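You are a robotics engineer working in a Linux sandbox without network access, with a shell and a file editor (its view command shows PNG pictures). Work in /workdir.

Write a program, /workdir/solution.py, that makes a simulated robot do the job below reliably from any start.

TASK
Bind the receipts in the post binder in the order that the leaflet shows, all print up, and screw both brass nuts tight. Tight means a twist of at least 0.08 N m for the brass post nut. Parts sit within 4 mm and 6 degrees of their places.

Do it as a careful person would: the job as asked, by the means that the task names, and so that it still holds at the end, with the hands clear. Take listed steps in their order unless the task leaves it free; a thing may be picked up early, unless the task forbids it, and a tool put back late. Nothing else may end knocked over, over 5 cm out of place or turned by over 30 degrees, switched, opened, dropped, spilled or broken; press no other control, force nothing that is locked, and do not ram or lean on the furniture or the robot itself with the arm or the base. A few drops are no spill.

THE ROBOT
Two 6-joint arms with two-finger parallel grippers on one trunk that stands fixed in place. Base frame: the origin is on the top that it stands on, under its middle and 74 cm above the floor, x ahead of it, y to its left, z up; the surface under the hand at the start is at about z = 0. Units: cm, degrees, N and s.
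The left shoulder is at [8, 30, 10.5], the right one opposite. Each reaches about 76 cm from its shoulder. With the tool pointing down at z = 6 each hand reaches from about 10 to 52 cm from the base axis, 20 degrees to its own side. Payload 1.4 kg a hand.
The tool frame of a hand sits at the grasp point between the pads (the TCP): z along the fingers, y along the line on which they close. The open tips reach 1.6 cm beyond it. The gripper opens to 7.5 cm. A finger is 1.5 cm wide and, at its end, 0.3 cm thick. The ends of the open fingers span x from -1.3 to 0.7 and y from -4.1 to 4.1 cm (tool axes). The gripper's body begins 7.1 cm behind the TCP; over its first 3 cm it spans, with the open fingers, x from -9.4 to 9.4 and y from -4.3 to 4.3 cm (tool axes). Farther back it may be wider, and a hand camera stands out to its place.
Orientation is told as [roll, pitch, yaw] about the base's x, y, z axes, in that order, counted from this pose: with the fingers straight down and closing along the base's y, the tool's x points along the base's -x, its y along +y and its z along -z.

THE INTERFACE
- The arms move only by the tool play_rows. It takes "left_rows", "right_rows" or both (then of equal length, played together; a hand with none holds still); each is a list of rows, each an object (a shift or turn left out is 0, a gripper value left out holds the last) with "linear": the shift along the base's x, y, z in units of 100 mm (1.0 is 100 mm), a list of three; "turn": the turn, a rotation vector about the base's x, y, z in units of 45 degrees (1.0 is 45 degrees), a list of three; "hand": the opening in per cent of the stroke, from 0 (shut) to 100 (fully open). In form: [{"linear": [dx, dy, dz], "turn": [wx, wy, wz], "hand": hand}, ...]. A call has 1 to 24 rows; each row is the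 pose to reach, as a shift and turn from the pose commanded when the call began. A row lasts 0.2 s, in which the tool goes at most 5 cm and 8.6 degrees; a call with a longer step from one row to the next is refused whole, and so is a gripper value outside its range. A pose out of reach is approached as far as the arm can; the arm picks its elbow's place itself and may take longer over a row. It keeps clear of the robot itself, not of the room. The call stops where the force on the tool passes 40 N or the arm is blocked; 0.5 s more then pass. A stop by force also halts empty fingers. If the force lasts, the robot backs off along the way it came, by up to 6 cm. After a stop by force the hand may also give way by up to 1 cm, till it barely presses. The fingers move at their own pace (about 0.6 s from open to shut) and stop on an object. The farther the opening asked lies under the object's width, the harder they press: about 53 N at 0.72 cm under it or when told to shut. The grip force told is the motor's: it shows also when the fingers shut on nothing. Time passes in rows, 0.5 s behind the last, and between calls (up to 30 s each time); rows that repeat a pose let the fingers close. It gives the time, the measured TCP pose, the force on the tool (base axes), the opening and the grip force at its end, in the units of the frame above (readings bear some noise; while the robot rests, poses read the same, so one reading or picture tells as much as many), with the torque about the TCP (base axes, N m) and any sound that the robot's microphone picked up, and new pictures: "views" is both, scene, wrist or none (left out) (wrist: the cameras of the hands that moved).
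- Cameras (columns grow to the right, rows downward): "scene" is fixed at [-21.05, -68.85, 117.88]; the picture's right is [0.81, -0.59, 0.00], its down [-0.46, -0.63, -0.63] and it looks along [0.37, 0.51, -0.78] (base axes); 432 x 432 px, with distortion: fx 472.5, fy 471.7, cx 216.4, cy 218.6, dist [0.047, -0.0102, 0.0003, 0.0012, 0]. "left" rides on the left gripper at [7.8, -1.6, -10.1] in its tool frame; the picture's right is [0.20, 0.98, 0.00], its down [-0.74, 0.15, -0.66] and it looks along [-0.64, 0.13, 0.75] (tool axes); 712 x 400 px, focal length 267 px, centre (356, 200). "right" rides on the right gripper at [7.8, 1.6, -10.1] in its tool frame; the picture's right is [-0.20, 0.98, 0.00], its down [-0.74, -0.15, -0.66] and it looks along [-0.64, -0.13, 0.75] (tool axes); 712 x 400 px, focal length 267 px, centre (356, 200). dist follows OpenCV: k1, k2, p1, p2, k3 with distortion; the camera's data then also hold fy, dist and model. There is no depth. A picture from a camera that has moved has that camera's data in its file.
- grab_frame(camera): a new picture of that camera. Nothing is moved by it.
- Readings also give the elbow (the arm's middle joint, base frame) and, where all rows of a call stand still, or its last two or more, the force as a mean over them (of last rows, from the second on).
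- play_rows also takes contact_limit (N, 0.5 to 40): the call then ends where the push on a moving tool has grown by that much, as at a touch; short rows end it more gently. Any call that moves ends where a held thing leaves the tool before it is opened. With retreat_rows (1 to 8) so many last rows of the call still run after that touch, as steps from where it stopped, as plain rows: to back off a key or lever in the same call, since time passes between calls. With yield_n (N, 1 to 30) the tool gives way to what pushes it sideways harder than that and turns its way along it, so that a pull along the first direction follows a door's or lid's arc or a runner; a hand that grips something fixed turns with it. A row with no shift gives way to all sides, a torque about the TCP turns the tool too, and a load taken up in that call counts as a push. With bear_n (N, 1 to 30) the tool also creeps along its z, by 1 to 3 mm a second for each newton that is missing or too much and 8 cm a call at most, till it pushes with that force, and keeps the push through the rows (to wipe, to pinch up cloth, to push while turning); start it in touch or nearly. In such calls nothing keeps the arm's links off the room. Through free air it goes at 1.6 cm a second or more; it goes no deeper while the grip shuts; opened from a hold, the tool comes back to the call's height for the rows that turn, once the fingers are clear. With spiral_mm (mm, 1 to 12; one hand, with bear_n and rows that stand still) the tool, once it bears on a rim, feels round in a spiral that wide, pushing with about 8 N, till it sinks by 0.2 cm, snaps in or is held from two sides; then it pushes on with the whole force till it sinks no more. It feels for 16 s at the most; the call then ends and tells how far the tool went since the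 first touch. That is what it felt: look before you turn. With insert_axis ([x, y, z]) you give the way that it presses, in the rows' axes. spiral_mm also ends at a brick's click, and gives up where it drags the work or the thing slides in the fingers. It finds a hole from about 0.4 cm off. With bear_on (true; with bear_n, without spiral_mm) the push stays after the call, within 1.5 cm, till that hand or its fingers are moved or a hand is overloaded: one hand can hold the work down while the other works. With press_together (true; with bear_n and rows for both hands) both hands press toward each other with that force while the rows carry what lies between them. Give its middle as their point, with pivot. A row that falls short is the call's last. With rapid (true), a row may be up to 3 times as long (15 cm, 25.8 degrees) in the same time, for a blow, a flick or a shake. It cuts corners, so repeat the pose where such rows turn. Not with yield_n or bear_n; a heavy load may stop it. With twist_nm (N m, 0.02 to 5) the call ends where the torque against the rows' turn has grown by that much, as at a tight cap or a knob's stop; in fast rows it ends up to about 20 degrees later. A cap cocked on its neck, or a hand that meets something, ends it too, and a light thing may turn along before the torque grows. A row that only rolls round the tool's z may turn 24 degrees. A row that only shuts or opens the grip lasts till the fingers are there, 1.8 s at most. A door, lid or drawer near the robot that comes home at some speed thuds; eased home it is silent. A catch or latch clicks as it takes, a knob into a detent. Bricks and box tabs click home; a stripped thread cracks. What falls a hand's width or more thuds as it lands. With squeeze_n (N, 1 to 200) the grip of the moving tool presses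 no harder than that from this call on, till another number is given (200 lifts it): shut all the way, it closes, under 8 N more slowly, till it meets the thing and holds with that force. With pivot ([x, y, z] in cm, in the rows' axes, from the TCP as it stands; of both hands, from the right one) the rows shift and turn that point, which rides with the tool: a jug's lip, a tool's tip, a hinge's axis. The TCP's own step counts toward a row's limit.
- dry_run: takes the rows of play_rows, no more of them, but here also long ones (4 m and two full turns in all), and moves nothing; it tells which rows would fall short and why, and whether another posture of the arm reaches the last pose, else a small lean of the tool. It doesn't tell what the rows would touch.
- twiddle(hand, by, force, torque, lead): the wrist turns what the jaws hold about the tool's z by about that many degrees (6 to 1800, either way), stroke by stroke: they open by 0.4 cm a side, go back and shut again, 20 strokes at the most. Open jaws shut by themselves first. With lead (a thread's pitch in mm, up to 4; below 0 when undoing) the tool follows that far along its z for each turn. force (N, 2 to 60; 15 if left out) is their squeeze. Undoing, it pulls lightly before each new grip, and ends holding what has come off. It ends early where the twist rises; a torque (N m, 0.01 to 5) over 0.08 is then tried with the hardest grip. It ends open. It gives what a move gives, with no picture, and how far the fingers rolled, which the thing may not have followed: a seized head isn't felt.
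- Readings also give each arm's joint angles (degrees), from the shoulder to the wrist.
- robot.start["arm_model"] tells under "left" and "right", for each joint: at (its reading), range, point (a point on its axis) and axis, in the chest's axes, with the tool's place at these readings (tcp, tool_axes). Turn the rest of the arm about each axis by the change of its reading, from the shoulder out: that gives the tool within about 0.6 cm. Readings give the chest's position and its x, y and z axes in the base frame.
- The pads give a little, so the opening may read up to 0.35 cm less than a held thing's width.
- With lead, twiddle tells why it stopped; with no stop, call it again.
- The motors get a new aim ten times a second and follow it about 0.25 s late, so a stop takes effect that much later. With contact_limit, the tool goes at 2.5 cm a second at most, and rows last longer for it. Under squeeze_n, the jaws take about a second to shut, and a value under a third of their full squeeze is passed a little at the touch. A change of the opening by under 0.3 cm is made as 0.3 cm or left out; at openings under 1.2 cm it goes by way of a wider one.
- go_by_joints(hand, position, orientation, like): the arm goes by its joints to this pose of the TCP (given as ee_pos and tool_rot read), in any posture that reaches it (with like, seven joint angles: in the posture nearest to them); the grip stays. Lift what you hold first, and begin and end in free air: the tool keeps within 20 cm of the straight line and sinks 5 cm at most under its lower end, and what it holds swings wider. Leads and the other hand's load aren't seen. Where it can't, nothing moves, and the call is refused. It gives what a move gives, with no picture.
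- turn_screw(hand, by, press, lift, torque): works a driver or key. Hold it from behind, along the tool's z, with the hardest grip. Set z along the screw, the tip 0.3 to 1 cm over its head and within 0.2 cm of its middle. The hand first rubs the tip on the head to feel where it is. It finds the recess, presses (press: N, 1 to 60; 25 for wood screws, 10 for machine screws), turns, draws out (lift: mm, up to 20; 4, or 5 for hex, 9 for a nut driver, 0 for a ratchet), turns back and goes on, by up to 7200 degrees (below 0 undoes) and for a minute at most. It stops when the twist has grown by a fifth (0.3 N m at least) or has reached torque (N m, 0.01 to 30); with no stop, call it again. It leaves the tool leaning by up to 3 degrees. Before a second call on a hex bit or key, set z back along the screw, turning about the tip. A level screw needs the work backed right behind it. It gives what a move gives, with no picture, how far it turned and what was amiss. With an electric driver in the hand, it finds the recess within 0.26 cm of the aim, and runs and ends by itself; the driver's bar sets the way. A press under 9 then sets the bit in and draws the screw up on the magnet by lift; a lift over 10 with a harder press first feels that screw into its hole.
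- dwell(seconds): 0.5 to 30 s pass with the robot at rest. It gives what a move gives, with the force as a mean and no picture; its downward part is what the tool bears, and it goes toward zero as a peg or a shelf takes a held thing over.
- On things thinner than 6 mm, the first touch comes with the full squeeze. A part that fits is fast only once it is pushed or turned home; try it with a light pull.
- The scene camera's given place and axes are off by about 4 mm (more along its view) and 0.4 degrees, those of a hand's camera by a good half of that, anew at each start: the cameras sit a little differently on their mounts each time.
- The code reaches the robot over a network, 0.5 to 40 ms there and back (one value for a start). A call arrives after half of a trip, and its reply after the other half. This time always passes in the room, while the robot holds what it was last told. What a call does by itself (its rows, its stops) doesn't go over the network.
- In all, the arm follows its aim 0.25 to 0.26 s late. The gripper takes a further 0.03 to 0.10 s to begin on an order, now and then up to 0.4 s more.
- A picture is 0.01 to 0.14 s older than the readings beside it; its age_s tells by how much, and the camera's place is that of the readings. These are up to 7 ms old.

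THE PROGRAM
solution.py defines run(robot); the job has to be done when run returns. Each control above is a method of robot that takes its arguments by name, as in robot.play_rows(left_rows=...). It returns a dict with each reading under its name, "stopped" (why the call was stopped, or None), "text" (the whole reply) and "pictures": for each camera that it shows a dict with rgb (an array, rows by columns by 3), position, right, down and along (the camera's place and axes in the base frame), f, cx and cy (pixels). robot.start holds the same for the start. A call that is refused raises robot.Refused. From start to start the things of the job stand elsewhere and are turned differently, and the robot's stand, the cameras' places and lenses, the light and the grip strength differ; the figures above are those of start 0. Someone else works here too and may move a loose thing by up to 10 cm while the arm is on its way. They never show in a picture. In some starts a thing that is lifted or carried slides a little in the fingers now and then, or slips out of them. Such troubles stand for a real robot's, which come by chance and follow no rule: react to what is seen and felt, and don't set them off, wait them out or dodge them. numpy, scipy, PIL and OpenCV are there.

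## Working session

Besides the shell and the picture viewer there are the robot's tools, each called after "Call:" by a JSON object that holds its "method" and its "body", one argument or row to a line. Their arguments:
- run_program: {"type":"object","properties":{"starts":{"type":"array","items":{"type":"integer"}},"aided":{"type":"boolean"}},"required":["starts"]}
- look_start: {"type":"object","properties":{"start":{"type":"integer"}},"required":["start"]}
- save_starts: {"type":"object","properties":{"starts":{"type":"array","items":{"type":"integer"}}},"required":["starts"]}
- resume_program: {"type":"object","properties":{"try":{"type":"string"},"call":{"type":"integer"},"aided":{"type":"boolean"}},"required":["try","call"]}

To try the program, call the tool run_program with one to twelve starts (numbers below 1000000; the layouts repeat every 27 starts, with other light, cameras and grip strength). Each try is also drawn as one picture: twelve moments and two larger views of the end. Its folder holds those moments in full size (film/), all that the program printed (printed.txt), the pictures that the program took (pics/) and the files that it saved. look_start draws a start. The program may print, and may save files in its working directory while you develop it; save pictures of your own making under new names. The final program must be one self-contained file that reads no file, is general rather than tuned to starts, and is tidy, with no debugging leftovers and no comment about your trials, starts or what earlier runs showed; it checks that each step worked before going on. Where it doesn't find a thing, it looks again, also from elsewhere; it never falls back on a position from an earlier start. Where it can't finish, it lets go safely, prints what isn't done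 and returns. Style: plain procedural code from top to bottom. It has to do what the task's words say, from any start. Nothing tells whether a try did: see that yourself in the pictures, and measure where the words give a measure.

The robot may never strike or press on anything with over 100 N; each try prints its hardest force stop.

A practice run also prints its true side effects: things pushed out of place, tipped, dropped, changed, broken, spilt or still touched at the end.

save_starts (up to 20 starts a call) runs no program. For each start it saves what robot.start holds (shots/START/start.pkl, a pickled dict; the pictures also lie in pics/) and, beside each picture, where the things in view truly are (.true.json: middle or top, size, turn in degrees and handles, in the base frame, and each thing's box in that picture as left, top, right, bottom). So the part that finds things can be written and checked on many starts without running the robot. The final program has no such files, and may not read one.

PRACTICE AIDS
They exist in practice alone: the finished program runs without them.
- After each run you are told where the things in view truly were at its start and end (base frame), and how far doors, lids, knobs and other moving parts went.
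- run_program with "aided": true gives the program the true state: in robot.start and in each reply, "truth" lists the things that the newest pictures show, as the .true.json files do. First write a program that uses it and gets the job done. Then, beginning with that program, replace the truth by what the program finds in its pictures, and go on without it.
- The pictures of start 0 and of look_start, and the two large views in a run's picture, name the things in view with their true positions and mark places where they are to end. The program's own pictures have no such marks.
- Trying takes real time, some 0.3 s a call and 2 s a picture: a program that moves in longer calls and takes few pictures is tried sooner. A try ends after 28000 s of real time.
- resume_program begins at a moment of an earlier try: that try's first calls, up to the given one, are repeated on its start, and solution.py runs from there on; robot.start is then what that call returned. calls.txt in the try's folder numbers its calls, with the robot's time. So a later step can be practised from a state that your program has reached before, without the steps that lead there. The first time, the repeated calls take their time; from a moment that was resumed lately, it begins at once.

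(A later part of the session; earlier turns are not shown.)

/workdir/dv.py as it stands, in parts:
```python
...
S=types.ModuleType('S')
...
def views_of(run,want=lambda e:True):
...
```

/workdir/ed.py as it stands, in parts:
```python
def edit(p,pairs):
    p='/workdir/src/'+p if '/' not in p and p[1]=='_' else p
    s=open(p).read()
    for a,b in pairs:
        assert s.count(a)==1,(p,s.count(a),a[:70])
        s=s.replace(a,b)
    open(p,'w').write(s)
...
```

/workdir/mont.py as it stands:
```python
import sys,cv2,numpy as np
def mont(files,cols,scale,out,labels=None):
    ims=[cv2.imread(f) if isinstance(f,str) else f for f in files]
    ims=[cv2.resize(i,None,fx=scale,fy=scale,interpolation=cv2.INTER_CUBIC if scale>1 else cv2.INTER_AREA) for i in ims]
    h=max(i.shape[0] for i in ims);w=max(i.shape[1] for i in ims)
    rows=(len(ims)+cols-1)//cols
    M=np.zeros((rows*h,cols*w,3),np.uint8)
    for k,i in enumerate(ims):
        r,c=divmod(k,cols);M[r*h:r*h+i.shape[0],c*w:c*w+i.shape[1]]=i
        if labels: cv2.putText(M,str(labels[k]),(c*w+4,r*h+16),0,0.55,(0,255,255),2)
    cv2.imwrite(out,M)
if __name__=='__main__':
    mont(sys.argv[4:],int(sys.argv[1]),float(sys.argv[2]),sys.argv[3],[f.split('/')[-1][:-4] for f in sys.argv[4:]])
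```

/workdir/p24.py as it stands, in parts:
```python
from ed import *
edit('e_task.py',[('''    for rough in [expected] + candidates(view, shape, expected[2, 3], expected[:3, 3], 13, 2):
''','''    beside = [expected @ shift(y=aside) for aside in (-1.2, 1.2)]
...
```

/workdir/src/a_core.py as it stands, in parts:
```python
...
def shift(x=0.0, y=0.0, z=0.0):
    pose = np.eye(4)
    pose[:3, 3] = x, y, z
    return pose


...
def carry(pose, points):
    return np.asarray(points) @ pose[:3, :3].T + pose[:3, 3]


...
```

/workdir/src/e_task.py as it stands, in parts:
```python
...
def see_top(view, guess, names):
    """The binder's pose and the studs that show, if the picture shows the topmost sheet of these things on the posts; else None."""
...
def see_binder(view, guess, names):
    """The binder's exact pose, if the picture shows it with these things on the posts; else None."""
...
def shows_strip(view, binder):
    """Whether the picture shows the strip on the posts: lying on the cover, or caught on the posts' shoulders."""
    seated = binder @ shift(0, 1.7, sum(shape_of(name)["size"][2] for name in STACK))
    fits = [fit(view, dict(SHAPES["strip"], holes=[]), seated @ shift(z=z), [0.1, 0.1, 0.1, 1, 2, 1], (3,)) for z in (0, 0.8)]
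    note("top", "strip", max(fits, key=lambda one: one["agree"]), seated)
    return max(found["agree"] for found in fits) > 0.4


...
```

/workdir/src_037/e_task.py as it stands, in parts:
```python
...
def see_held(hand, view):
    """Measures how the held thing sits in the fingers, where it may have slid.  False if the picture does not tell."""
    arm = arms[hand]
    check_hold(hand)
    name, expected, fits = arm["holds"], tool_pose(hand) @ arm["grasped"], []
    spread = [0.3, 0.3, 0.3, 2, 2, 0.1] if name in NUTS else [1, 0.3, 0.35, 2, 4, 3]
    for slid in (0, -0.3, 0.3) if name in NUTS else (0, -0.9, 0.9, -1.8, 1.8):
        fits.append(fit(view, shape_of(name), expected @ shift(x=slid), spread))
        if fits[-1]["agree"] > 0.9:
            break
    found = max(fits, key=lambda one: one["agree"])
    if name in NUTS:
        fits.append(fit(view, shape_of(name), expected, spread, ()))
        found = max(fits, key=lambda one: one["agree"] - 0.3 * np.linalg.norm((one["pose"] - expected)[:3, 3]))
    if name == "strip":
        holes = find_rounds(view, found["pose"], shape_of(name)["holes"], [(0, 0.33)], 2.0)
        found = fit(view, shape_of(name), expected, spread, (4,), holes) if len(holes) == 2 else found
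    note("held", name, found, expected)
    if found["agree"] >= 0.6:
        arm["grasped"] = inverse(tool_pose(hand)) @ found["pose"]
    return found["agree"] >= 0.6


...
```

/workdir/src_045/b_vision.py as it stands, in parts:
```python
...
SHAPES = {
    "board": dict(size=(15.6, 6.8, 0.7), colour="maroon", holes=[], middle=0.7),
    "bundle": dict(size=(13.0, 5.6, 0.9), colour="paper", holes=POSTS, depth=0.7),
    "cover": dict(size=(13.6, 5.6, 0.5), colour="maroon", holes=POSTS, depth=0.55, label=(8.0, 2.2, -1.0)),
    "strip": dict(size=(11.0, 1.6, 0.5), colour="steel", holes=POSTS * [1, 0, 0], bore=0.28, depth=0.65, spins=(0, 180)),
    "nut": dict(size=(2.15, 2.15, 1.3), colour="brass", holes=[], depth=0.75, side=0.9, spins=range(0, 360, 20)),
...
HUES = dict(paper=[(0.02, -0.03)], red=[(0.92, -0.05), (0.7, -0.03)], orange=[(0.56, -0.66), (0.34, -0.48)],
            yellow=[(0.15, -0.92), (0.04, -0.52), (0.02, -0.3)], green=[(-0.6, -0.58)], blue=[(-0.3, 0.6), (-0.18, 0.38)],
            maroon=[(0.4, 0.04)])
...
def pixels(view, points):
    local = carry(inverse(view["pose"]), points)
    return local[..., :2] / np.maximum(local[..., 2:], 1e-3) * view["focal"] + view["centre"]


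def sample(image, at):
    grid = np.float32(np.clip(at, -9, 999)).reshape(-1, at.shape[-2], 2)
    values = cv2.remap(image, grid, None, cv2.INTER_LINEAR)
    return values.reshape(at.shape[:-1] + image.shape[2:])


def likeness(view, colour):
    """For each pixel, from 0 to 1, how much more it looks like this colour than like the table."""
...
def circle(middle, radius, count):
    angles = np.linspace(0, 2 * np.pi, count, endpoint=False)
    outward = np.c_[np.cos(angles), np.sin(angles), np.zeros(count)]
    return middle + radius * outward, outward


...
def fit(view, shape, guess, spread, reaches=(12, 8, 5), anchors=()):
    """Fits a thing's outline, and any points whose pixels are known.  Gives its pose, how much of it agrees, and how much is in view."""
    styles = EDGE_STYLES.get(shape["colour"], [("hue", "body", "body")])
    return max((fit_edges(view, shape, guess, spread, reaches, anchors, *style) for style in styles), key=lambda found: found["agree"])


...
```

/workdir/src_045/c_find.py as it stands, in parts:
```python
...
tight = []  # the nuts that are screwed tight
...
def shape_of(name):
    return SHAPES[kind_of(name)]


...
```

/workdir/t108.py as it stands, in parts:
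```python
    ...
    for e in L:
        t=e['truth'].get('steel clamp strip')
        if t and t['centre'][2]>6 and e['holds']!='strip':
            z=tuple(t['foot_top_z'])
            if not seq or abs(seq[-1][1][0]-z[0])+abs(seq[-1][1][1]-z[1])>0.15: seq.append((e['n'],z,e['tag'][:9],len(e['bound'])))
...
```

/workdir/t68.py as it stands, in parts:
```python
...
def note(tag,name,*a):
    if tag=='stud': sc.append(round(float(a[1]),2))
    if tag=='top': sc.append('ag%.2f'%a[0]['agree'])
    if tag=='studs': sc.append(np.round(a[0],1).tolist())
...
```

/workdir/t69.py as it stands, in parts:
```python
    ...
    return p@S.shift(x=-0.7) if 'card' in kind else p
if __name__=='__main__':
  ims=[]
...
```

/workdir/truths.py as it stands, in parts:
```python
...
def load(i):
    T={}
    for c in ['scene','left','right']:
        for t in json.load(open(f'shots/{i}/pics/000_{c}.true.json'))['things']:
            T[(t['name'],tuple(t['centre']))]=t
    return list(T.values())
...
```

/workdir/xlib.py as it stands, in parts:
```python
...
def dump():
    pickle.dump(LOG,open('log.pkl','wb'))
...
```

```bash
cd /workdir && sed -n 1,484p src/b_vision.py
```

```text
# ---------------------------------------------------------------- the things

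ORDER = ["green", "orange", "blue", "red", "yellow"]  # from the bottom up, each card under its bundle
REST_TOP = 1.3
POST_TOP = 8.3
LEAFLET_FOOT, LEAFLET_HALF = 54.0, 21.0  # the leaflet stands behind the binder and leans away from it
SILL = 67.5  # the wrist has to stay short of the window sill behind the leaflet
RIGHT_END, LEFT_END = -54.0, 50.0  # this job's part of the table, counted from the binder
POSTS = np.array([[-4.0, 1.7, 0.0], [4.0, 1.7, 0.0]])

# A thing's frame lies on its top face, midway between its holes, with x along it.
# Depth is how far the fingertips reach below that face; spins are the turns that leave the thing alike.
SHAPES = {
    "board": dict(size=(15.6, 6.8, 0.7), colour="maroon", holes=[], middle=0.7),
    "bundle": dict(size=(13.0, 5.6, 0.9), colour="paper", holes=POSTS, depth=0.7),
    "cover": dict(size=(13.6, 5.6, 0.5), colour="maroon", holes=POSTS, depth=0.55, label=(8.0, 2.2, -1.0)),
    "strip": dict(size=(11.0, 1.6, 0.5), colour="steel", holes=POSTS * [1, 0, 0], bore=0.28, depth=0.65, spins=(0, 180)),
    "nut": dict(size=(2.15, 2.15, 1.3), colour="brass", holes=[], depth=0.75, side=0.9, spins=range(0, 360, 20)),
}
for number, colour in enumerate(ORDER):
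    SHAPES[colour + " card"] = dict(size=(13.0, 5.6, 0.2), colour=colour, holes=POSTS, depth=0.55, tab=2.2 - 1.1 * number)
for shape in SHAPES.values():
    shape.setdefault("middle", 0.0)
    shape.setdefault("bore", 0.33)
    shape.setdefault("spins", (0,))

# Colours as log(red / green), log(blue / green): the full shade first, then those that it takes on in glare.
WOOD = np.array([0.23, -0.24])
HUES = dict(paper=[(0.02, -0.03)], red=[(0.92, -0.05), (0.7, -0.03)], orange=[(0.56, -0.66), (0.34, -0.48)],
            yellow=[(0.15, -0.92), (0.04, -0.52), (0.02, -0.3)], green=[(-0.6, -0.58)], blue=[(-0.3, 0.6), (-0.18, 0.38)],
            maroon=[(0.4, 0.04)])
BAND_HUES = dict(red=-3, orange=-44, yellow=-85, green=-136, blue=116)  # the bands' colours as angles in that plane
METALS = dict(steel=[(0.01, -0.02)], brass=[(0.25, -0.85)])
BLEACHING = ("orange", "yellow")  # in strong light these cards take on the table's hue, and show only by their glow
# Which cue and which edges to seek at first, and which edges at last: a thing's sides may or may not look like its face.
EDGE_STYLES = dict(maroon=[("hue", "body", "body"), ("hue", "face", "both")], paper=[("light", "face", "both"), ("light", "body", "both")],
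                   steel=[("hue", "body", "body"), ("hue", "face", "body"), ("hue", "face", "face"), ("glow", "face", "face")],
                   brass=[("hue", "face", "both"), ("hue", "body", "both"), ("glow", "face", "both")],
                   **dict.fromkeys(BLEACHING, [("hue", "body", "body"), ("glow", "body", "body")]))

# The outlines of the two fingers in the right hand's picture, shut and open.
FINGER_OUTLINES = np.array([
    [[(349, 163), (355, 180), (366, 317), (486, 313), (503, 350), (503, 400), (263, 400), (263, 354), (284, 283)],
     [(277, 175), (288, 193), (298, 327), (342, 327), (355, 360), (355, 400), (139, 400), (139, 364), (178, 293)]],
    [[(356, 163), (369, 200), (432, 282), (438, 312), (440, 366), (440, 400), (380, 400), (379, 340), (356, 175)],
     [(431, 148), (463, 182), (577, 265), (598, 293), (548, 366), (555, 400), (466, 400), (464, 340), (428, 160)]]])
# The ends of straight stretches of the open fingers' edges, in the frame of the right hand's camera.
FINGER_EDGES = np.array([
    [(-3.58, -0.63, 14.85), (-2.94, 4.45, 13.83)], [(-3.99, 0.45, 10.57), (-3.9, -1.12, 13.16)], [(-4.76, 2.33, 7.78), (-4.09, 0.67, 10.22)],
    [(4.28, 3.69, 11.65), (3.77, -1.9, 13.81)], [(3.67, -2.42, 12.32), (3.78, -0.82, 9.61)], [(3.9, -0.5, 8.98), (4.64, 1.01, 6.34)]])


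# ---------------------------------------------------------------- seeing

def clear_of_fingers(hand, width):
    covered = np.zeros((400, 712), np.uint8)
    for shut, wide in FINGER_OUTLINES:
        cv2.fillPoly(covered, [np.int32(shut + (wide - shut) * width / 7.5)], 1)
    cv2.fillPoly(covered, [np.int32([(195, 374), (500, 349), (520, 400), (195, 400)])], 1)
    covered = cv2.dilate(covered, cv2.getStructuringElement(cv2.MORPH_ELLIPSE, (15, 15)))
    covered[:3] = covered[-3:] = covered[:, :3] = covered[:, -3:] = 1
    return np.float32(1 - (covered if hand == "right" else covered[:, ::-1]))


def above_surroundings(image, weights, blur):
    """An image less its weighted local mean."""
    weights = np.float32(weights) + 1e-3
    mean = cv2.GaussianBlur(image[::8, ::8] * weights, (0, 0), blur) / cv2.GaussianBlur(weights, (0, 0), blur)
    return image - cv2.resize(mean, (712, 400))


def make_view(hand, picture):
    """A picture with its camera's pose, its colours freed of the cast that the table shows, and two measures of brightness.

    Its light is its blue set against the table's, its glow is its red and green set against all that is near."""
    arm = arms[hand]
    pose, centre = tool_pose(hand) @ arm["mount"], np.array([picture["cx"], picture["cy"]])
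    smooth = cv2.GaussianBlur(np.float32(picture["rgb"]), (0, 0), 0.6)
    logs = np.log(smooth + 10)
    hue = logs[..., [0, 2]] - logs[..., [1]]
    overexposed = np.clip((smooth[..., 0] - 243) / 8, 0, 1) * np.clip((0.8 - smooth[..., 2] / smooth[..., 0]) / 0.1, 0, 1)
    hue[..., 0] += overexposed * np.clip((245 - smooth[..., 1]) / 150, 0, 0.25)
    wooden = np.linalg.norm(hue - WOOD, axis=2)[::8, ::8] < 0.15
    rays = np.dstack([*np.meshgrid(np.arange(0, 712, 8) - centre[0], np.arange(0, 400, 8) - centre[1]), np.full(wooden.shape, picture["f"])])
    ahead, _, up = np.moveaxis(rays @ pose[:3, :3].T, -1, 0)
    table = wooden & (np.abs(pose[0, 3] - pose[2, 3] * ahead / np.minimum(up, -1) - LEAFLET_FOOT / 2) < LEAFLET_FOOT / 2)
    if table.mean() > 0.1:
        arm["cast"] = np.median(hue[::8, ::8][table], axis=0) - WOOD
    clear = clear_of_fingers(hand, arm["width"])
    return dict(hand=hand, q=arm["q"], pose=pose, focal=picture["f"], centre=centre, clear=clear, rgb=smooth,
                hue=hue - np.float32(arm["cast"]), light=above_surroundings(logs[..., 2], wooden, 7),
                glow=6 * above_surroundings(logs[..., 0] + logs[..., 1], clear[::8, ::8], 3.5))


def look(hand):
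    arm = arms[hand]
    moved = np.abs(arm["q"] - arm["seen_at"]).max()
    arm["doubt"] = arm["doubt"] + np.eye(6) * (0.007 * moved) ** 2
    arm["seen_at"] = arm["q"]
    return make_view(hand, room["robot"].grab_frame(camera=hand)["pictures"][hand])


def pixels(view, points):
    local = carry(inverse(view["pose"]), points)
    return local[..., :2] / np.maximum(local[..., 2:], 1e-3) * view["focal"] + view["centre"]


def sample(image, at):
    grid = np.float32(np.clip(at, -9, 999)).reshape(-1, at.shape[-2], 2)
    values = cv2.remap(image, grid, None, cv2.INTER_LINEAR)
    return values.reshape(at.shape[:-1] + image.shape[2:])


def likeness(view, colour):
    """For each pixel, from 0 to 1, how much more it looks like this colour than like the table."""
    if colour not in view:
        tint, likes = view["hue"] - WOOD, []
        for axis in {**HUES, **METALS}[colour] - WOOD:
            along, across = tint @ axis / (axis @ axis), np.abs(tint @ [axis[1], -axis[0]]) / (axis @ axis)
            likes.append(np.clip(1.3 * along, 0, 1) * np.clip(2 - 2.5 * across / np.maximum(along, 0.6), 0, 1))
        if colour == "paper":
            likes[0] *= np.clip(view["light"] / 0.4 + 0.2, 0, 1)
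        glare = np.clip((view["light"] + tint @ [1, -1]) / 0.2 - 0.5, 0, 1)
        view[colour] = np.float32(np.maximum(likes[0], glare * np.max(likes, axis=0)))
    return view[colour]


def cues_for(view, colour):
    """Images in which things of this colour stand out, from 0 to 1: by their hue, and by their brightness if that may hide the hue."""
    by_hue, shine = likeness(view, colour), np.clip(view["glow"] - 0.8, 0, 1)
    if colour in METALS:
        return [by_hue, np.maximum(by_hue, shine) if colour == "brass" else by_hue * shine]
    return [by_hue, np.clip(2 * view["glow"], 0, 1) * is_warm(view["hue"])] if colour in BLEACHING else [by_hue]


def is_warm(hue):
    return (hue[..., 1] < -0.12) & (np.abs(hue[..., 0] - 0.2) < 0.3)


def masks_of(shape, yaw, cell):
    """Templates of a thing's face and of the margin round it, seen from above.  They allow for its looking a tenth too large."""
    length, width, _ = shape["size"]
    count = int(np.hypot(1.1 * length + 2, 1.1 * width + 2) / 2 / cell)
    steps = np.arange(-count, count + 1) * cell
    x, y = carry(turn(z=-yaw), np.dstack([*np.meshgrid(steps, steps), np.zeros((len(steps),) * 2)])).T[:2]
    x, y = x.T, y.T
    outside, beyond = (np.hypot(x, y) - half * length if shape["colour"] == "brass" else
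                       np.maximum(np.abs(x) - half * length, np.abs(y) - half * width) for half in (0.5, 0.55))
    face, margin = outside < -0.1, (beyond > 0.2) & (beyond < 1.1)
    if shape["colour"] == "paper":
        face &= np.abs(x) > 1.8
    return np.float32(face / face.sum()), np.float32(margin / margin.sum())


def level_grid(view, top, middle, reach, cell):
    """Points on a level grid at this height, their pixels, and whether they are in view."""
    steps = np.arange(-reach, reach, cell)
    grid = np.dstack([*np.meshgrid(middle[0] + steps, middle[1] + steps), np.full((len(steps),) * 2, top)])
    at, rays = pixels(view, grid), grid - view["pose"][:3, 3]
    return grid, at, np.float32(sample(view["clear"], at) * (np.linalg.norm(rays[..., :2], axis=2) < -2.3 * rays[..., 2]))


def matches(view, shape, cue, top, middle, reach, most, cell=0.45):
    """The poses at which a shape with its top at this height best covers a bright part of the cue, the best first."""
    grid, at, seen = level_grid(view, top, middle, reach + 8, cell)
    like = sample(np.float32(cue), at) * seen
    best, best_yaw = np.zeros_like(like), np.zeros_like(like)
    for yaw in [0] if shape["colour"] == "brass" else range(0, 180, 10):
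        face, margin = masks_of(shape, yaw, cell)
        face_seen, margin_seen, on_face, on_margin = (cv2.filter2D(image, -1, mask, borderType=cv2.BORDER_CONSTANT)
                                                      for image in (seen, like) for mask in (face, margin))
        contrast = on_face / (face_seen + 0.01) - 1.3 * on_margin / (margin_seen + 0.01)
        score = contrast * np.clip(face_seen / 0.7, 0, 1)
        best_yaw[score > best] = yaw
        best = np.maximum(best, score)
    best[np.abs(grid[..., :2] - middle[:2]).max(axis=2) > reach] = 0
    found = []
    while len(found) < most and best.max() > 0.25:
        peak = np.unravel_index(best.argmax(), best.shape)
        found.append(lying(*grid[peak], best_yaw[peak]) @ shift(x=-shape["middle"]))
        best[np.linalg.norm(grid - grid[peak], axis=2) < shape["size"][1] * 0.9] = 0
    return found


def hole_pairs(view, shape, top, middle, reach):
    """The poses, at about this height, at which two dark dots are a sheet's holes and its outline shows round them."""
    grid, at, seen = level_grid(view, top, middle, reach + 4, 0.12)
    green = cv2.blur(np.log(sample(view["rgb"], at)[..., 1] + 10), (3, 3))
    darkness = (cv2.erode(green, cv2.circle(np.zeros((11, 11), np.uint8), (5, 5), 5, 1)) - green) * seen
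    peaks = (darkness == cv2.dilate(darkness, np.ones((9, 9)))) & (darkness > 0.2)
    eye, guesses = view["pose"][:3, 3], []
    for first, second in itertools.permutations(grid[peaks][np.argsort(-darkness[peaks])[:14]], 2):
        x, y, _ = second - first
        scale = 2 * POSTS[1, 0] / np.hypot(x, y)
        if abs(scale - 1) < 0.1:
            guesses.append(lying(*eye + scale * ((first + second) / 2 - eye), np.degrees(np.arctan2(y, x))) @ shift(y=-POSTS[1, 1]))
    fits = [fit(view, shape, guess, [1, 1, 1, 4, 4, 5], ()) for guess in guesses if may_show_colour(view, shape, guess)]
    return [levelled(found["pose"], found["pose"][2, 3]) for found in fits if found["agree"] > 0.8]


def candidates(view, shape, top, middle, reach, most=4):
    """Rough poses at which a thing of this shape may lie with its top at this height."""
    poses = [pose for cue in cues_for(view, shape["colour"]) for pose in matches(view, shape, cue, top, middle, reach, most)]
    return poses + hole_pairs(view, shape, top, middle, reach) if shape["colour"] in BLEACHING else poses


def circle(middle, radius, count):
    angles = np.linspace(0, 2 * np.pi, count, endpoint=False)
    outward = np.c_[np.cos(angles), np.sin(angles), np.zeros(count)]
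    return middle + radius * outward, outward


def rectangle(length, width):
    """Points along a rectangle's sides, with their outward directions."""
    xs, ys = np.arange(0.4 - length / 2, length / 2 - 0.3, 0.3), np.linspace(0.3 - width / 2, width / 2 - 0.3, int(width / 0.25))
    sides = [(x, sign * width / 2, 0, 0, sign, 0) for sign in (-1, 1) for x in xs]
    ends = [(sign * length / 2, y, 0, sign, 0, 0) for sign in (-1, 1) for y in ys]
    return np.hsplit(np.array(sides + ends), 2)


def outline(shape, eye, edges):
    """Points on a thing's edges, with their outward directions: of its "face", of its whole "body" as seen from eye, or "both"."""
    length, width, height = shape["size"]
    points, outward = circle(np.zeros(3), length / 2, 32) if shape["colour"] == "brass" else rectangle(length, width)
    under_band = (shape["colour"] == "paper") & (np.abs(points[:, 0]) < 1.9)
    at_tab = (outward[:, 0] > 0) & (np.abs(points[:, 1] - shape.get("tab", 99)) < 0.8)
    points, outward = points[~under_band & ~at_tab] + [shape["middle"], 0, 0], outward[~under_band & ~at_tab]
    faces_eye = ((eye - points) * outward).sum(axis=1) > 0
    foot = points - [0, 0, shape.get("side", height)] * faces_eye[:, None]
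    parts = [(foot if edges == "body" else points, outward)]
    if edges == "both":
        distinct = np.linalg.norm(np.cross(points - eye, foot - eye), axis=1) > 0.011 * ((points - eye) ** 2).sum(axis=1)
        parts.append((foot[distinct], outward[distinct]))
    if "label" in shape:
        border, inward = rectangle(*shape["label"][:2])
        parts.append((border + [0, shape["label"][2], 0], -inward))
    return [np.vstack(column) for column in zip(*parts)]


def hole_rims(shape):
    rims = [circle(hole, shape["bore"], 18) for hole in shape["holes"]]
    return np.vstack([rim[0] for rim in rims]), -np.vstack([rim[1] for rim in rims])


def find_edges(view, pose, points, outward, reach, image, signed):
    """Searches across each edge point for the step in the image: where it is, which way is across, and how strong."""
    at = pixels(view, carry(pose, points))
    sideways = np.cross(outward, np.where(np.abs(outward[:, 2:]) < 0.5, [0, 0, 1], [1, 0, 0]))
    tangent = pixels(view, carry(pose, points + 0.02 * sideways)) - at
    across = tangent[:, ::-1] * [1, -1] / (np.linalg.norm(tangent, axis=1, keepdims=True) + 1e-9)
    across *= np.sign(((pixels(view, carry(pose, points + 0.02 * outward)) - at) * across).sum(axis=1, keepdims=True))
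    window = 5 if signed else 3
    steps = np.arange(-2 * reach - window, 2 * reach + window + 1) / 2
    lines = at[:, None] + steps[None, :, None] * across[:, None]
    along = across[:, None, ::-1] * [1, -1]
    profile = np.atleast_3d(sum(sample(image, lines + k * along) for k in (-1, 0, 1)) / 3)
    sums = np.cumsum(np.pad(profile, ((0, 0), (1, 0), (0, 0))), axis=1)
    k = np.arange(window, len(steps) - window)
    fall = (sums[:, k] - sums[:, k - window] - sums[:, k + window + 1] + sums[:, k + 1]) / window
    response = fall[..., 0] if signed else np.linalg.norm(fall, axis=2)
    peak = (response * (1 - 0.4 * (steps[k] / reach) ** 2)).argmax(axis=1)
    rows, inner = np.arange(len(at)), np.clip(peak, 1, len(k) - 2)
    before, strength, after = response[rows, inner - 1], response[rows, inner], response[rows, inner + 1]
    offset = steps[k][inner] + 0.25 * np.clip((before - after) / np.minimum(before - 2 * strength + after, -1e-6), -2, 2)
    seen = sample(view["clear"], at[None])[0] > 0.99
    return at + offset[:, None] * across, across, strength * (peak == inner) * seen, seen


def solve(residuals, step, spread, rounds=3, scale=0.5):
    """Robust least squares in pixels, with a prior of this spread on the unknowns.  Gives them and their covariance."""
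    prior = np.diag(1 / np.square(spread))
    for _ in range(rounds):
        value, jacobian = slopes(residuals, step)
        weighted = jacobian.T / (1 + (value / scale) ** 2)
        covariance = np.linalg.inv(weighted @ jacobian + prior)
        step = step - covariance @ (weighted @ value + prior @ step)
    return step, covariance


def fit_edges(view, shape, guess, spread, reaches, anchors, cue, rough_edges, fine_edges):
    def misses(change):
        return np.ravel([pixels(view, carry(guess @ nudge(change), point)) - at for point, at in anchors])

    step = solve(misses, np.zeros(6), spread, scale=20)[0]
    for number, reach in enumerate([*reaches, 3, 2, 2]):
        rough = number < len(reaches)
        pose = guess @ nudge(step)
        points, outward = outline(shape, carry(inverse(pose), view["pose"][:3, 3]), rough_edges if rough else fine_edges)
        if rough:
            image, least = likeness(view, shape["colour"]) if cue == "hue" else view[cue], 0.25
        else:
            image, least = view["rgb"], 7
            if len(shape["holes"]):
                points, outward = (np.vstack(pair) for pair in zip((points, outward), hole_rims(shape)))
        edges, across, strength, seen = find_edges(view, pose, points, outward, reach, image, rough)
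        good = strength > least

        def residuals(change):
            gaps = ((pixels(view, carry(guess @ nudge(change), points[good])) - edges[good]) * across[good]).sum(axis=1)
            return np.r_[gaps, np.tile(misses(change), 6)]

        step, covariance = solve(residuals, step, spread, scale=reach / 4)
    agreeing = (np.abs(residuals(step)[:good.sum()]) < 0.9).sum()
    return dict(pose=guess @ nudge(step), covariance=covariance, agree=agreeing / max(seen.sum(), 1), seen=seen.mean())


def fit(view, shape, guess, spread, reaches=(12, 8, 5), anchors=()):
    """Fits a thing's outline, and any points whose pixels are known.  Gives its pose, how much of it agrees, and how much is in view."""
    styles = EDGE_STYLES.get(shape["colour"], [("hue", "body", "body")])
    return max((fit_edges(view, shape, guess, spread, reaches, anchors, *style) for style in styles), key=lambda found: found["agree"])


def fit_closely(view, shape, guess, spread, slides):
    """A fit that is begun anew at several places along the thing's length, since other edges may lie close to its ends."""
    first = fit(view, shape, guess, spread)
    middle = guess @ levelled(inverse(guess) @ first["pose"], 0)
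    fits = [fit(view, shape, start, spread, (4,)) for start in [guess] + [middle @ shift(x=slid) for slid in slides]]
    return max(fits + [first], key=lambda found: found["agree"])


def find_rounds(view, pose, middles, rings, slack, least=0.3):
    """Seeks a round feature, made of rings at given heights, near each of these points.  Gives those found with their pixels."""
    steps = np.arange(-12, 12.1, 0.25)
    shifts, anchors, scores = np.array([(u, v) for u in steps for v in steps]), [], []
    for middle in middles:
        at = pixels(view, carry(pose, np.vstack([circle(middle + [0, 0, z], radius, 48)[0] for z, radius in rings])))
        across = circle(np.zeros(3), 1, 360)[1][:, :2]
        border = at[(across @ at.T).argmax(axis=1)]
        lengths = np.cumsum(np.linalg.norm(border - np.roll(border, 1, axis=0), axis=1))
        even = np.linspace(lengths[0], lengths[-1], 36, endpoint=False)
        border, across = (np.stack([np.interp(even, lengths, column) for column in values.T], axis=1) for values in (border, across))
        inside, outside, beyond = (sample(view["rgb"], shifts[:, None] + border + k * across) for k in (-1.0, 1.0, 2.4))
        contrast = np.tanh(np.linalg.norm(inside - outside, axis=2) / 70) - 0.6 * np.tanh(np.linalg.norm(outside - beyond, axis=2) / 70)
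        seen = sample(view["clear"], shifts[:, None] + border)
        score = (contrast * seen).mean(axis=1) / np.maximum(seen.mean(axis=1), 0.6)
        score -= (np.linalg.norm(shifts, axis=1) * np.linalg.norm(carry(pose, middle) - view["pose"][:3, 3]) / view["focal"] / slack) ** 2
        note("stud", "", shifts[score.argmax()], score.max())
        if seen[score.argmax()].mean() > 0.6:
            scores.append(score.max())
        if score.max() > 0.28:
            anchors.append((middle, pixels(view, carry(pose, middle)) + shifts[score.argmax()]))
    return anchors if scores and np.mean(scores) > least else []


def disc_mean(view, image, pose, middle, radius):
    """The mean of an image over a disc on a thing's face, or None if that is hidden."""
    points = np.vstack([circle(np.array(middle), radius * part, 8)[0] for part in (0.5, 1)])
    at = pixels(view, carry(pose, points))[None]
    return sample(image, at)[0].mean(axis=0) if sample(view["clear"], at).min() > 0.99 else None


def hole_contrast(view, pose, holes):
    """How plainly holes show at those of these places that are in view."""
    contrasts = []
    for hole in holes:
        inside = disc_mean(view, view["rgb"], pose, hole, 0.16)
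        rim = sample(view["rgb"], pixels(view, carry(pose, circle(hole, 0.62, 12)[0]))[None])[0]
        if inside is not None:
            contrasts.append(np.percentile(np.linalg.norm(np.log((rim + 10) / (inside + 10)), axis=1), 25))
    return np.mean(contrasts) if contrasts else 0.0


def post_contrast(view, binder):
    """How plainly thin lines show where the posts of a board at this pose would be."""
    if "lines" not in view:
        green = np.log(view["rgb"][..., 1] + 10)
        lines = np.maximum(*(cv2.morphologyEx(green, kind, np.ones((19, 19))) for kind in (cv2.MORPH_TOPHAT, cv2.MORPH_BLACKHAT)))
        view["lines"] = cv2.dilate(lines, np.ones((11, 11)))
    at = pixels(view, carry(binder, [post + [0, 0, z] for post in POSTS for z in (4, 5, 6, 7)]))[None]
    contrasts = sample(view["lines"], at)[sample(view["clear"], at) > 0.99]
    return np.percentile(contrasts, 30) if len(contrasts) > 3 else 0.0


def face_hues(view, shape, pose):
    """The hues of those halves of a thing's face that are in view."""
    length, width, _ = shape["size"]
    halves = []
    for sign in (-1, 1):
        points = [[sign * x * length + shape["middle"], y * width, 0] for x in (0.2, 0.33, 0.39, 0.45) for y in (-0.4, -0.15, 0.1, 0.4)]
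        at = pixels(view, carry(pose, points))[None]
        halves.append(sample(view["hue"], at)[0][sample(view["clear"], at)[0] > 0.99])
    return [np.median(hues, axis=0) for hues in halves if len(hues) >= 3]


def shows_colour(view, shape, pose):
    """Whether a half of a thing's face is in view, and neither half has a wrong colour."""
    choices = {**HUES, None: [WOOD, 0.65 * WOOD]}
    colours = {min(choices, key=lambda name: np.linalg.norm(hue - choices[name], axis=1).min()) for hue in face_hues(view, shape, pose)}
    return colours == {shape["colour"]}


def may_show_colour(view, shape, pose):
    """Whether a thing's face shows its colour, or what strong light may leave of it."""
    hues = face_hues(view, shape, pose)
    return shape["colour"] in BLEACHING and len(hues) > 0 and is_warm(np.mean(hues, axis=0)) or shows_colour(view, shape, pose)


def tab_colour(view, pose):
    """The colour of the card that has its tab where a card at this pose shows one, or None."""
    differences = {}
    for colour in ORDER:
        face, tab = (disc_mean(view, view["rgb"], pose, (x, SHAPES[colour + " card"]["tab"], 0), 0.25) for x in (5.9, 7.1))
        if face is not None and tab is not None:
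            differences[colour] = np.linalg.norm(face - tab)
    ranked = sorted(differences, key=differences.get)
    return ranked[0] if len(ranked) > 2 and 2.5 * differences[ranked[0]] + 5 < differences[ranked[1]] else None


def bears_label(view, pose):
    """Whether a maroon face has a pale field on either side of its middle line, as the cover has and the board has not."""
    rows = [[disc_mean(view, likeness(view, "maroon"), pose, (x, y, 0), 0.4) for x in (-2, -0.7, 0.7, 2)] for y in (-1.1, 1.1)]
    return any(sum(share is not None and share < 0.3 for share in row) >= 2 for row in rows)


def band_colour(view, pose):
    """The colour of a bundle's band, or None if it is hidden.

    Strong light bleaches the tops of the orange and the yellow band alike.  Then the side tells, and without it the band is "pale"."""
    hues = [disc_mean(view, view["hue"], pose, (0, y, 0), 0.6) for y in (-2, -1, 0, 1, 2)]
    hues = [hue for hue in hues if hue is not None]
    if not hues:
        return None
    hue = np.median(hues, axis=0) - HUES["paper"][0]
    colour = min(ORDER, key=lambda colour: abs(wrap(np.degrees(np.arctan2(hue[1], hue[0])) - BAND_HUES[colour])))
    if np.linalg.norm(hue) > (0.45 if colour == "yellow" else 0.15):
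        return colour
    _, width, height = SHAPES["bundle"]["size"]
    eye = carry(inverse(pose), view["pose"][:3, 3])
    at = pixels(view, carry(pose, [(x, np.sign(eye[1]) * width / 2, -height / 2) for x in np.linspace(-1, 1, 5)]))[None]
    red, blue = np.median(sample(view["hue"], at)[0], axis=0)
    rows = view["focal"] * height * (abs(eye[1]) - width / 2) / (eye @ eye)
    if rows < 1.8 or sample(view["clear"], at).min() < 0.99 or blue > -0.45:
        return "pale"
    return "orange" if red > 0.36 else "yellow"


def fit_fingers(view, step):
    """How many points of the open fingers' edges agree, and the fingers' displacement before the camera, fitted from this guess."""
    darkness, mirror = -np.log(view["rgb"].max(axis=2) + 10), [-SIDE[view["hand"]], 1, 1]
    points = np.vstack([np.linspace(first, last, 12) for first, last in FINGER_EDGES]) * mirror
    outward = np.repeat([np.cross(last / last[2] - first / first[2], [0, 0, 1]) for first, last in FINGER_EDGES], 12, axis=0) * mirror
    for reach in (10, 6, 3, 2):
        edges, across, strength, _ = find_edges(view, nudge(step), points, outward, reach, darkness, True)

        def residuals(change):
            return ((pixels(view, carry(nudge(change), points)) - edges) * across).sum(axis=1)[strength > 0.15]

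        step = solve(residuals, step, [0.15, 0.15, 0.3, 0.2, 0.2, 0.2], scale=reach / 4)[0]
    return (np.abs(residuals(step)) < 0.9).sum(), step


def learn_mount(hand, picture):
    """Corrects the camera's place on the hand by where the open fingers show in its picture."""
    view = dict(make_view(hand, picture), pose=np.eye(4), clear=np.ones((400, 712), np.float32))
    guesses = [np.array([x, 0, z, 0, 0, 0]) for x in (0, -0.3, 0.3) for z in (0, -0.7, 0.7)]
    step = max((fit_fingers(view, guess) for guess in guesses), key=lambda found: found[0])[1]
    note("mount", hand, step)
    arms[hand]["mount"] = arms[hand]["mount"] @ inverse(nudge(step))


def learn_offsets(view, found, top):
    """Corrects the arm's joint offsets by a thing that is known to lie level with its top at this height."""
    hand = view["hand"]
    arm = arms[hand]
    in_camera = inverse(view["pose"]) @ found["pose"]

    def unevenness(change):
        pose = forward(hand, view["q"] + change[:6]) @ arm["mount"] @ in_camera @ nudge(change[6:])
        return np.array([pose[2, 3] - top, np.degrees(pose[2, 0]), np.degrees(pose[2, 1])])

    error, jacobian = slopes(unevenness, np.r_[arm["offset"], np.zeros(6)])
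    by_joint, by_fit = jacobian[:, :6], jacobian[:, 6:]
    noise = by_fit @ found["covariance"] @ by_fit.T + by_joint * SLACK ** 2 @ by_joint.T + np.diag([0.1, 0.3, 0.3]) ** 2
    weight = np.linalg.inv(by_joint @ arm["doubt"] @ by_joint.T + noise)
    if error @ weight @ error > 20:
        return False
    gain = arm["doubt"] @ by_joint.T @ weight
    arm["offset"] = arm["offset"] - gain @ error
    arm["doubt"] = arm["doubt"] - gain @ by_joint @ arm["doubt"]
    view["pose"] = forward(hand, view["q"] + arm["offset"]) @ arm["mount"]
    found["pose"] = view["pose"] @ in_camera
    return True
```

```bash
cd /workdir && nproc && cat > t80.py <<'EOF'
from dv import *
from multiprocessing import Pool
def work(run):
    out=[]
    try:
        for v in views_of(run,lambda e:'cover' in e['bound'] and e['holds'] is None and 'board' in e['things']):
            e=v['log'];t=e.get('truth') or {}
            board=e['things']['board']
            if np.linalg.norm(v['pose'][:3,3]-board[:3,3])>30: continue
            st=t.get('steel clamp strip')
            on=None
            if st is not None: on=st['foot_top_z'][1]>6
            if on is None: on='strip' in e['bound']
            names=list(e['bound']) if 'strip' in e['bound'] else list(e['bound'])+['strip']
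            if len(names)>len(S.STACK) and (e['n']%3): continue
            binder,studs=S.see_top(v,board,names)
            if binder is None: continue
            seated=binder@S.shift(0,1.7,sum(S.shape_of(n)['size'][2] for n in S.STACK))
            fits=[S.fit(v,dict(S.SHAPES['strip'],holes=[]),seated@S.shift(z=z),[0.1,0.1,0.1,1,2,1],(3,)) for z in (0,0.8)]
            pts=[(x,y,0) for x in np.linspace(-2.6,2.6,9) for y in (-0.35,0,0.35)]
            at=S.pixels(v,S.carry(seated,pts))[None]
            ok=S.sample(v['clear'],at)[0]>0.99
            hue=S.sample(v['hue'],at)[0];rgb=S.sample(v['rgb'],at)[0]
            cp=[(x,y,-0.5) for x in (-6.1,-5.2,5.2,6.1) for y in (-3.6,-2.7,-1.8)]
            at2=S.pixels(v,S.carry(seated,cp))[None];ok2=S.sample(v['clear'],at2)[0]>0.99
            out.append(dict(run=run,n=e['n'],on=on,nb=len(e['bound']),agree=[f['agree'] for f in fits],seen=fits[0]['seen'],ok=ok,hue=hue,rgb=rgb,
              ok2=ok2,hue2=S.sample(v['hue'],at2)[0],rgb2=S.sample(v['rgb'],at2)[0],file=v['file'],at=at[0],like=S.sample(S.likeness(v,'maroon'),at)[0]))
    except Exception as x:
        print(run,repr(x))
    return out
if __name__=='__main__':
    runs=[os.path.basename(os.path.dirname(f)) for f in sorted(glob.glob('runs/03[3-8]_*/log.pkl'))]
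    print(len(runs))
    with Pool(4) as p: R=sum(p.map(work,runs,1),[])
    pickle.dump(R,open('strip_data.pkl','wb'));print(len(R),sum(r['on'] for r in R))
EOF
export OMP_NUM_THREADS=1 OPENBLAS_NUM_THREADS=1; time python3 t80.py 2>&1 | tail -20
```

```text
2
60
939 813
real	5m26.031s
user	10m20.690s
sys	0m16.315s
```

```bash
cd /workdir && cat > t81.py <<'EOF'
from dv import *
R=pickle.load(open('strip_data.pkl','rb'))
W,H=800,600
im=np.full((H,2*W,3),255,np.uint8)
for r in R:
    r['a']=max(r['agree']);r['k']=r['ok'].sum()
    r['h']=np.median(r['hue'][r['ok']],axis=0) if r['k']>=1 else None
    r['h2']=np.median(r['hue2'][r['ok2']],axis=0) if r['ok2'].sum()>=1 else None
    r['d']=np.linalg.norm(np.log((np.median(r['rgb'][r['ok']],axis=0)+10)/(np.median(r['rgb2'][r['ok2']],axis=0)+10))) if r['k'] and r['ok2'].any() else None
for on in (True,False):
    A=[r for r in R if r['on']==on]
    print(on,len(A),'agree pct',np.percentile([r['a'] for r in A],[0,1,5,25,50,75,95,99,100]),'k pct',np.percentile([r['k'] for r in A],[0,1,5,25,50]))
    B=[r for r in A if r['k']>=3]
    print('  red pct',np.percentile([r['h'][0] for r in B],[0,1,5,25,50,75,95,99,100]))
    print('  blue pct',np.percentile([r['h'][1] for r in B],[0,1,5,25,50,75,95,99,100]))
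    B=[r for r in B if r['h2'] is not None]
    print('  cover red',np.percentile([r['h2'][0] for r in B],[0,1,5,25,50,75,95,99,100]))
    print('  ratio',np.percentile([r['h'][0]/r['h2'][0] for r in B],[0,1,5,25,50,75,95,99,100]))
for r in R:
    if r['k']>=3:
        c=(0,160,0) if r['on'] else (0,0,255)
        cv2.circle(im,(int(r['a']*700+50),int(500-r['h'][0]*800)),3,c,-1)
        cv2.circle(im,(int(W+400+r['h'][1]*800),int(500-r['h'][0]*800)),3,c,-1)
for y in np.arange(0,.61,.1): cv2.line(im,(0,int(500-y*800)),(2*W,int(500-y*800)),(200,200,200));cv2.putText(im,'%.1f'%y,(0,int(500-y*800)),0,.5,(0,0,0))
cv2.line(im,(int(.4*700+50),0),(int(.4*700+50),H),(0,0,0));cv2.line(im,(W+400,0),(W+400,H),(0,0,0))
cv2.imwrite('v/a.png',im)
for r in R:
    if r['k']<3 or (r['on'] and r['h'][0]>0.2) or (not r['on'] and (r['h'][0]<0.3 or r['a']>0.3)): print(r['run'],r['n'],r['on'],r['nb'],'%.2f'%r['a'],r['k'],r['h'],r['h2'])
EOF
python3 t81.py | head -70
```

```text
True 813 agree pct [0.2  0.64 0.68 0.77 0.83 0.9  1.   1.   1.  ] k pct [ 0.  7.  9. 21. 27.]
  red pct [-0.08 -0.04 -0.02  0.01  0.03  0.05  0.07  0.09  0.21]
  blue pct [-0.21 -0.14 -0.1  -0.04 -0.01  0.03  0.05  0.07  0.1 ]
  cover red [0.29 0.35 0.36 0.39 0.4  0.41 0.43 0.44 0.45]
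  ratio [-0.22 -0.11 -0.04  0.03  0.08  0.12  0.18  0.24  0.55]
False 126 agree pct [0.05 0.06 0.1  0.35 0.46 0.5  0.52 0.56 0.85] k pct [ 9.    9.   12.25 27.   27.  ]
  red pct [0.37 0.37 0.39 0.4  0.41 0.42 0.43 0.44 0.44]
  blue pct [-0.01 -0.01  0.02  0.06  0.07  0.09  0.11  0.15  0.15]
  cover red [0.36 0.37 0.38 0.4  0.41 0.42 0.43 0.44 0.45]
  ratio [0.92 0.92 0.96 0.98 0.99 1.01 1.03 1.07 1.1 ]
033_start216 477 False 11 0.44 27 [0.42 0.05] [0.42 0.04]
033_start216 547 False 11 0.50 27 [0.42 0.05] [0.42 0.04]
033_start218 356 False 11 0.50 27 [0.42 0.06] [ 0.45 -0.  ]
033_start218 368 False 11 0.37 27 [0.4 0.1] [0.4  0.11]
033_start218 384 False 11 0.50 27 [0.44 0.01] [0.44 0.  ]
033_start218 413 True 12 0.20 0 None [0.39 0.01]
033_start219 548 False 11 0.50 27 [0.39 0.11] [0.39 0.11]
033_start221 402 False 11 0.50 27 [0.42 0.06] [0.43 0.06]
033_start221 406 False 11 0.35 27 [0.4  0.06] [0.42 0.07]
033_start222 362 False 11 0.50 27 [0.41 0.13] [0.41 0.14]
033_start222 374 False 11 0.34 27 [ 0.43 -0.01] [ 0.44 -0.01]
033_start222 420 False 11 0.42 24 [0.39 0.15] [0.39 0.15]
033_start222 433 False 11 0.35 9 [0.39 0.06] [0.42 0.06]
033_start222 487 False 11 0.40 24 [0.39 0.15] [0.39 0.14]
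033_start222 554 False 11 0.39 24 [0.39 0.15] [0.39 0.14]
033_start227 395 False 11 0.31 26 [0.39 0.08] [0.39 0.07]
033_start229 483 False 11 0.54 27 [0.41 0.12] [0.41 0.12]
033_start229 504 False 11 0.50 27 [0.41 0.11] [0.42 0.12]
033_start229 508 False 11 0.41 27 [0.39 0.09] [0.39 0.1 ]
033_start229 511 False 11 0.48 27 [0.39 0.09] [0.38 0.1 ]
033_start230 414 False 11 0.49 27 [0.41 0.07] [0.41 0.07]
033_start230 426 False 11 0.38 27 [0.39 0.09] [0.41 0.1 ]
033_start230 434 False 11 0.49 27 [0.4  0.07] [0.42 0.07]
033_start233 394 False 11 0.38 27 [0.41 0.09] [0.4  0.08]
033_start233 397 False 11 0.39 27 [0.4  0.08] [0.41 0.09]
033_start240 387 False 11 0.52 27 [0.43 0.07] [0.43 0.07]
033_start241 429 False 11 0.38 12 [0.4  0.09] [0.4  0.09]
033_start241 481 False 11 0.43 27 [0.37 0.07] [0.38 0.08]
033_start241 499 False 11 0.37 9 [0.4  0.08] [0.41 0.09]
033_start241 551 False 11 0.46 27 [0.37 0.07] [0.38 0.08]
033_start241 569 False 11 0.34 9 [0.41 0.08] [0.41 0.09]
033_start241 621 False 11 0.41 27 [0.37 0.07] [0.38 0.08]
034_start274 374 False 11 0.50 27 [0.41 0.04] [0.42 0.04]
034_start274 377 False 11 0.35 27 [0.42 0.05] [0.42 0.07]
034_start278 394 False 11 0.51 27 [0.41 0.07] [0.4  0.08]
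034_start278 400 False 11 0.36 27 [0.42 0.02] [0.42 0.01]
034_start280 378 False 11 0.50 27 [0.41 0.1 ] [0.41 0.09]
034_start285 487 False 11 0.49 27 [0.4  0.06] [0.42 0.06]
034_start286 403 False 11 0.50 27 [0.39 0.06] [0.39 0.08]
034_start286 406 False 11 0.39 27 [0.41 0.05] [0.41 0.05]
034_start288 360 False 11 0.51 27 [0.41 0.08] [0.42 0.07]
034_start289 391 False 11 0.46 27 [0.42 0.06] [0.41 0.06]
034_start289 394 False 11 0.47 27 [0.43 0.02] [0.42 0.03]
034_start289 404 False 11 0.49 27 [0.42 0.06] [0.41 0.08]
034_start289 407 False 11 0.45 27 [0.42 0.02] [0.41 0.02]
034_start289 477 False 11 0.49 27 [0.41 0.05] [0.41 0.06]
034_start289 480 False 11 0.85 27 [0.39 0.04] [0.36 0.03]
034_start290 397 False 11 0.52 27 [0.41 0.08] [0.41 0.09]
034_start290 400 False 11 0.44 17 [0.41 0.07] [0.4 0.1]
034_start290 403 False 11 0.54 13 [0.4  0.08] [0.4 0.1]
034_start292 445 False 11 0.48 27 [0.4 0.1] [0.41 0.1 ]
034_start296 385 False 11 0.51 27 [0.41 0.08] [0.41 0.07]
034_start296 389 False 11 0.37 27 [0.4  0.07] [0.4  0.06]
036_start282 382 False 11 0.50 27 [0.41 0.07] [0.4  0.07]
036_start291 453 False 11 0.51 27 [0.39 0.11] [0.37 0.12]
036_start291 456 False 11 0.37 27 [0.37 0.08] [0.38 0.11]
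036_start292 415 False 11 0.49 27 [0.4 0.1] [0.4  0.09]
036_start297 377 False 11 0.46 27 [0.42 0.06] [0.39 0.07]
036_start301 352 False 11 0.48 27 [0.4  0.05] [0.41 0.05]
036_start301 356 False 11 0.30 27 [0.41 0.05] [0.41 0.06]
```

View /workdir/v/a.png

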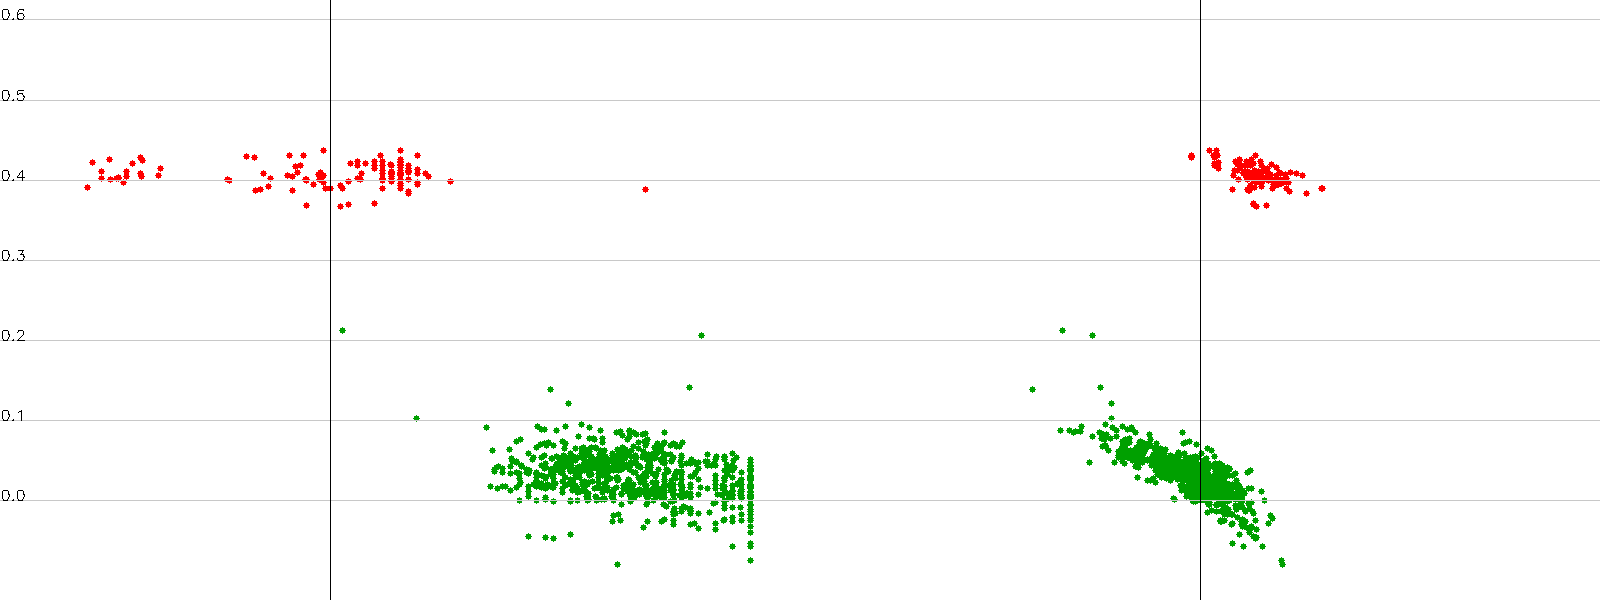

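```bash
cd /workdir && cp -r src src_051 && python3 - <<'EOF'
from ed import edit
edit('e_task.py',[('''    note("top", "strip", max(fits, key=lambda one: one["agree"]), seated)
    return max(found["agree"] for found in fits) > 0.4
''','''    found = max(fits, key=lambda one: one["agree"])
    note("top", "strip", found, seated)
    at = pixels(view, carry(found["pose"], [(x, y, 0) for x in np.linspace(-2.6, 2.6, 9) for y in (-0.35, 0, 0.35)]))[None]
    redness = sample(view["hue"], at)[sample(view["clear"], at) > 0.99][:, 0]
    return found["agree"] > 0.4 and len(redness) > 2 and np.median(redness) < 0.7 * HUES["maroon"][0][0]
''')])
EOF
cat > t82.py <<'EOF'
from dv import *
from multiprocessing import Pool
def work(run):
    out=[]
    try:
        for v in views_of(run,lambda e:e['holds'] is None and 'board' in e['things'] and len(e['bound'])<14):
            e=v['log'];board=e['things']['board'];b=list(e['bound'])
            if np.linalg.norm(v['pose'][:2,3]-board[:2,3])>14 or v['pose'][2,3]>28: continue
            nxt=(S.STACK+S.NUTS)[len(b)]
            S.tight[:]=[n for n in b if n in S.NUTS]
            t=e.get('truth') or {}
            if nxt not in e['things']: 
                if nxt not in ('strip',): continue
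                kind='lost'
            else: kind='elsewhere'
            if len(b)<10 and e['n']%2: continue
            r=S.see_binder(v,board,b+[nxt])
            out.append((run,e['n'],nxt,kind,r is not None))
    except Exception as x:
        print(run,repr(x))
    return out
if __name__=='__main__':
    runs=[os.path.basename(os.path.dirname(f)) for f in sorted(glob.glob('runs/03[3-8]_*/log.pkl'))]
    with Pool(2) as p: R=sum(p.map(work,runs,1),[])
    pickle.dump(R,open('fp_data.pkl','wb'))
    for n in S.STACK+S.NUTS:
        for k in ('elsewhere','lost'):
            A=[r for r in R if r[2]==n and r[3]==k]
            if A: print(n,k,len(A),sum(r[4] for r in A),[(r[0],r[1]) for r in A if r[4]==(k=='elsewhere')][:8])
EOF
export OMP_NUM_THREADS=1 OPENBLAS_NUM_THREADS=1; time python3 t82.py 2>&1 | tail -30
```

```text
Still running in the background as job /tmp/bash_jobs.1000/4dba55e987e5 (pid 17374).
```

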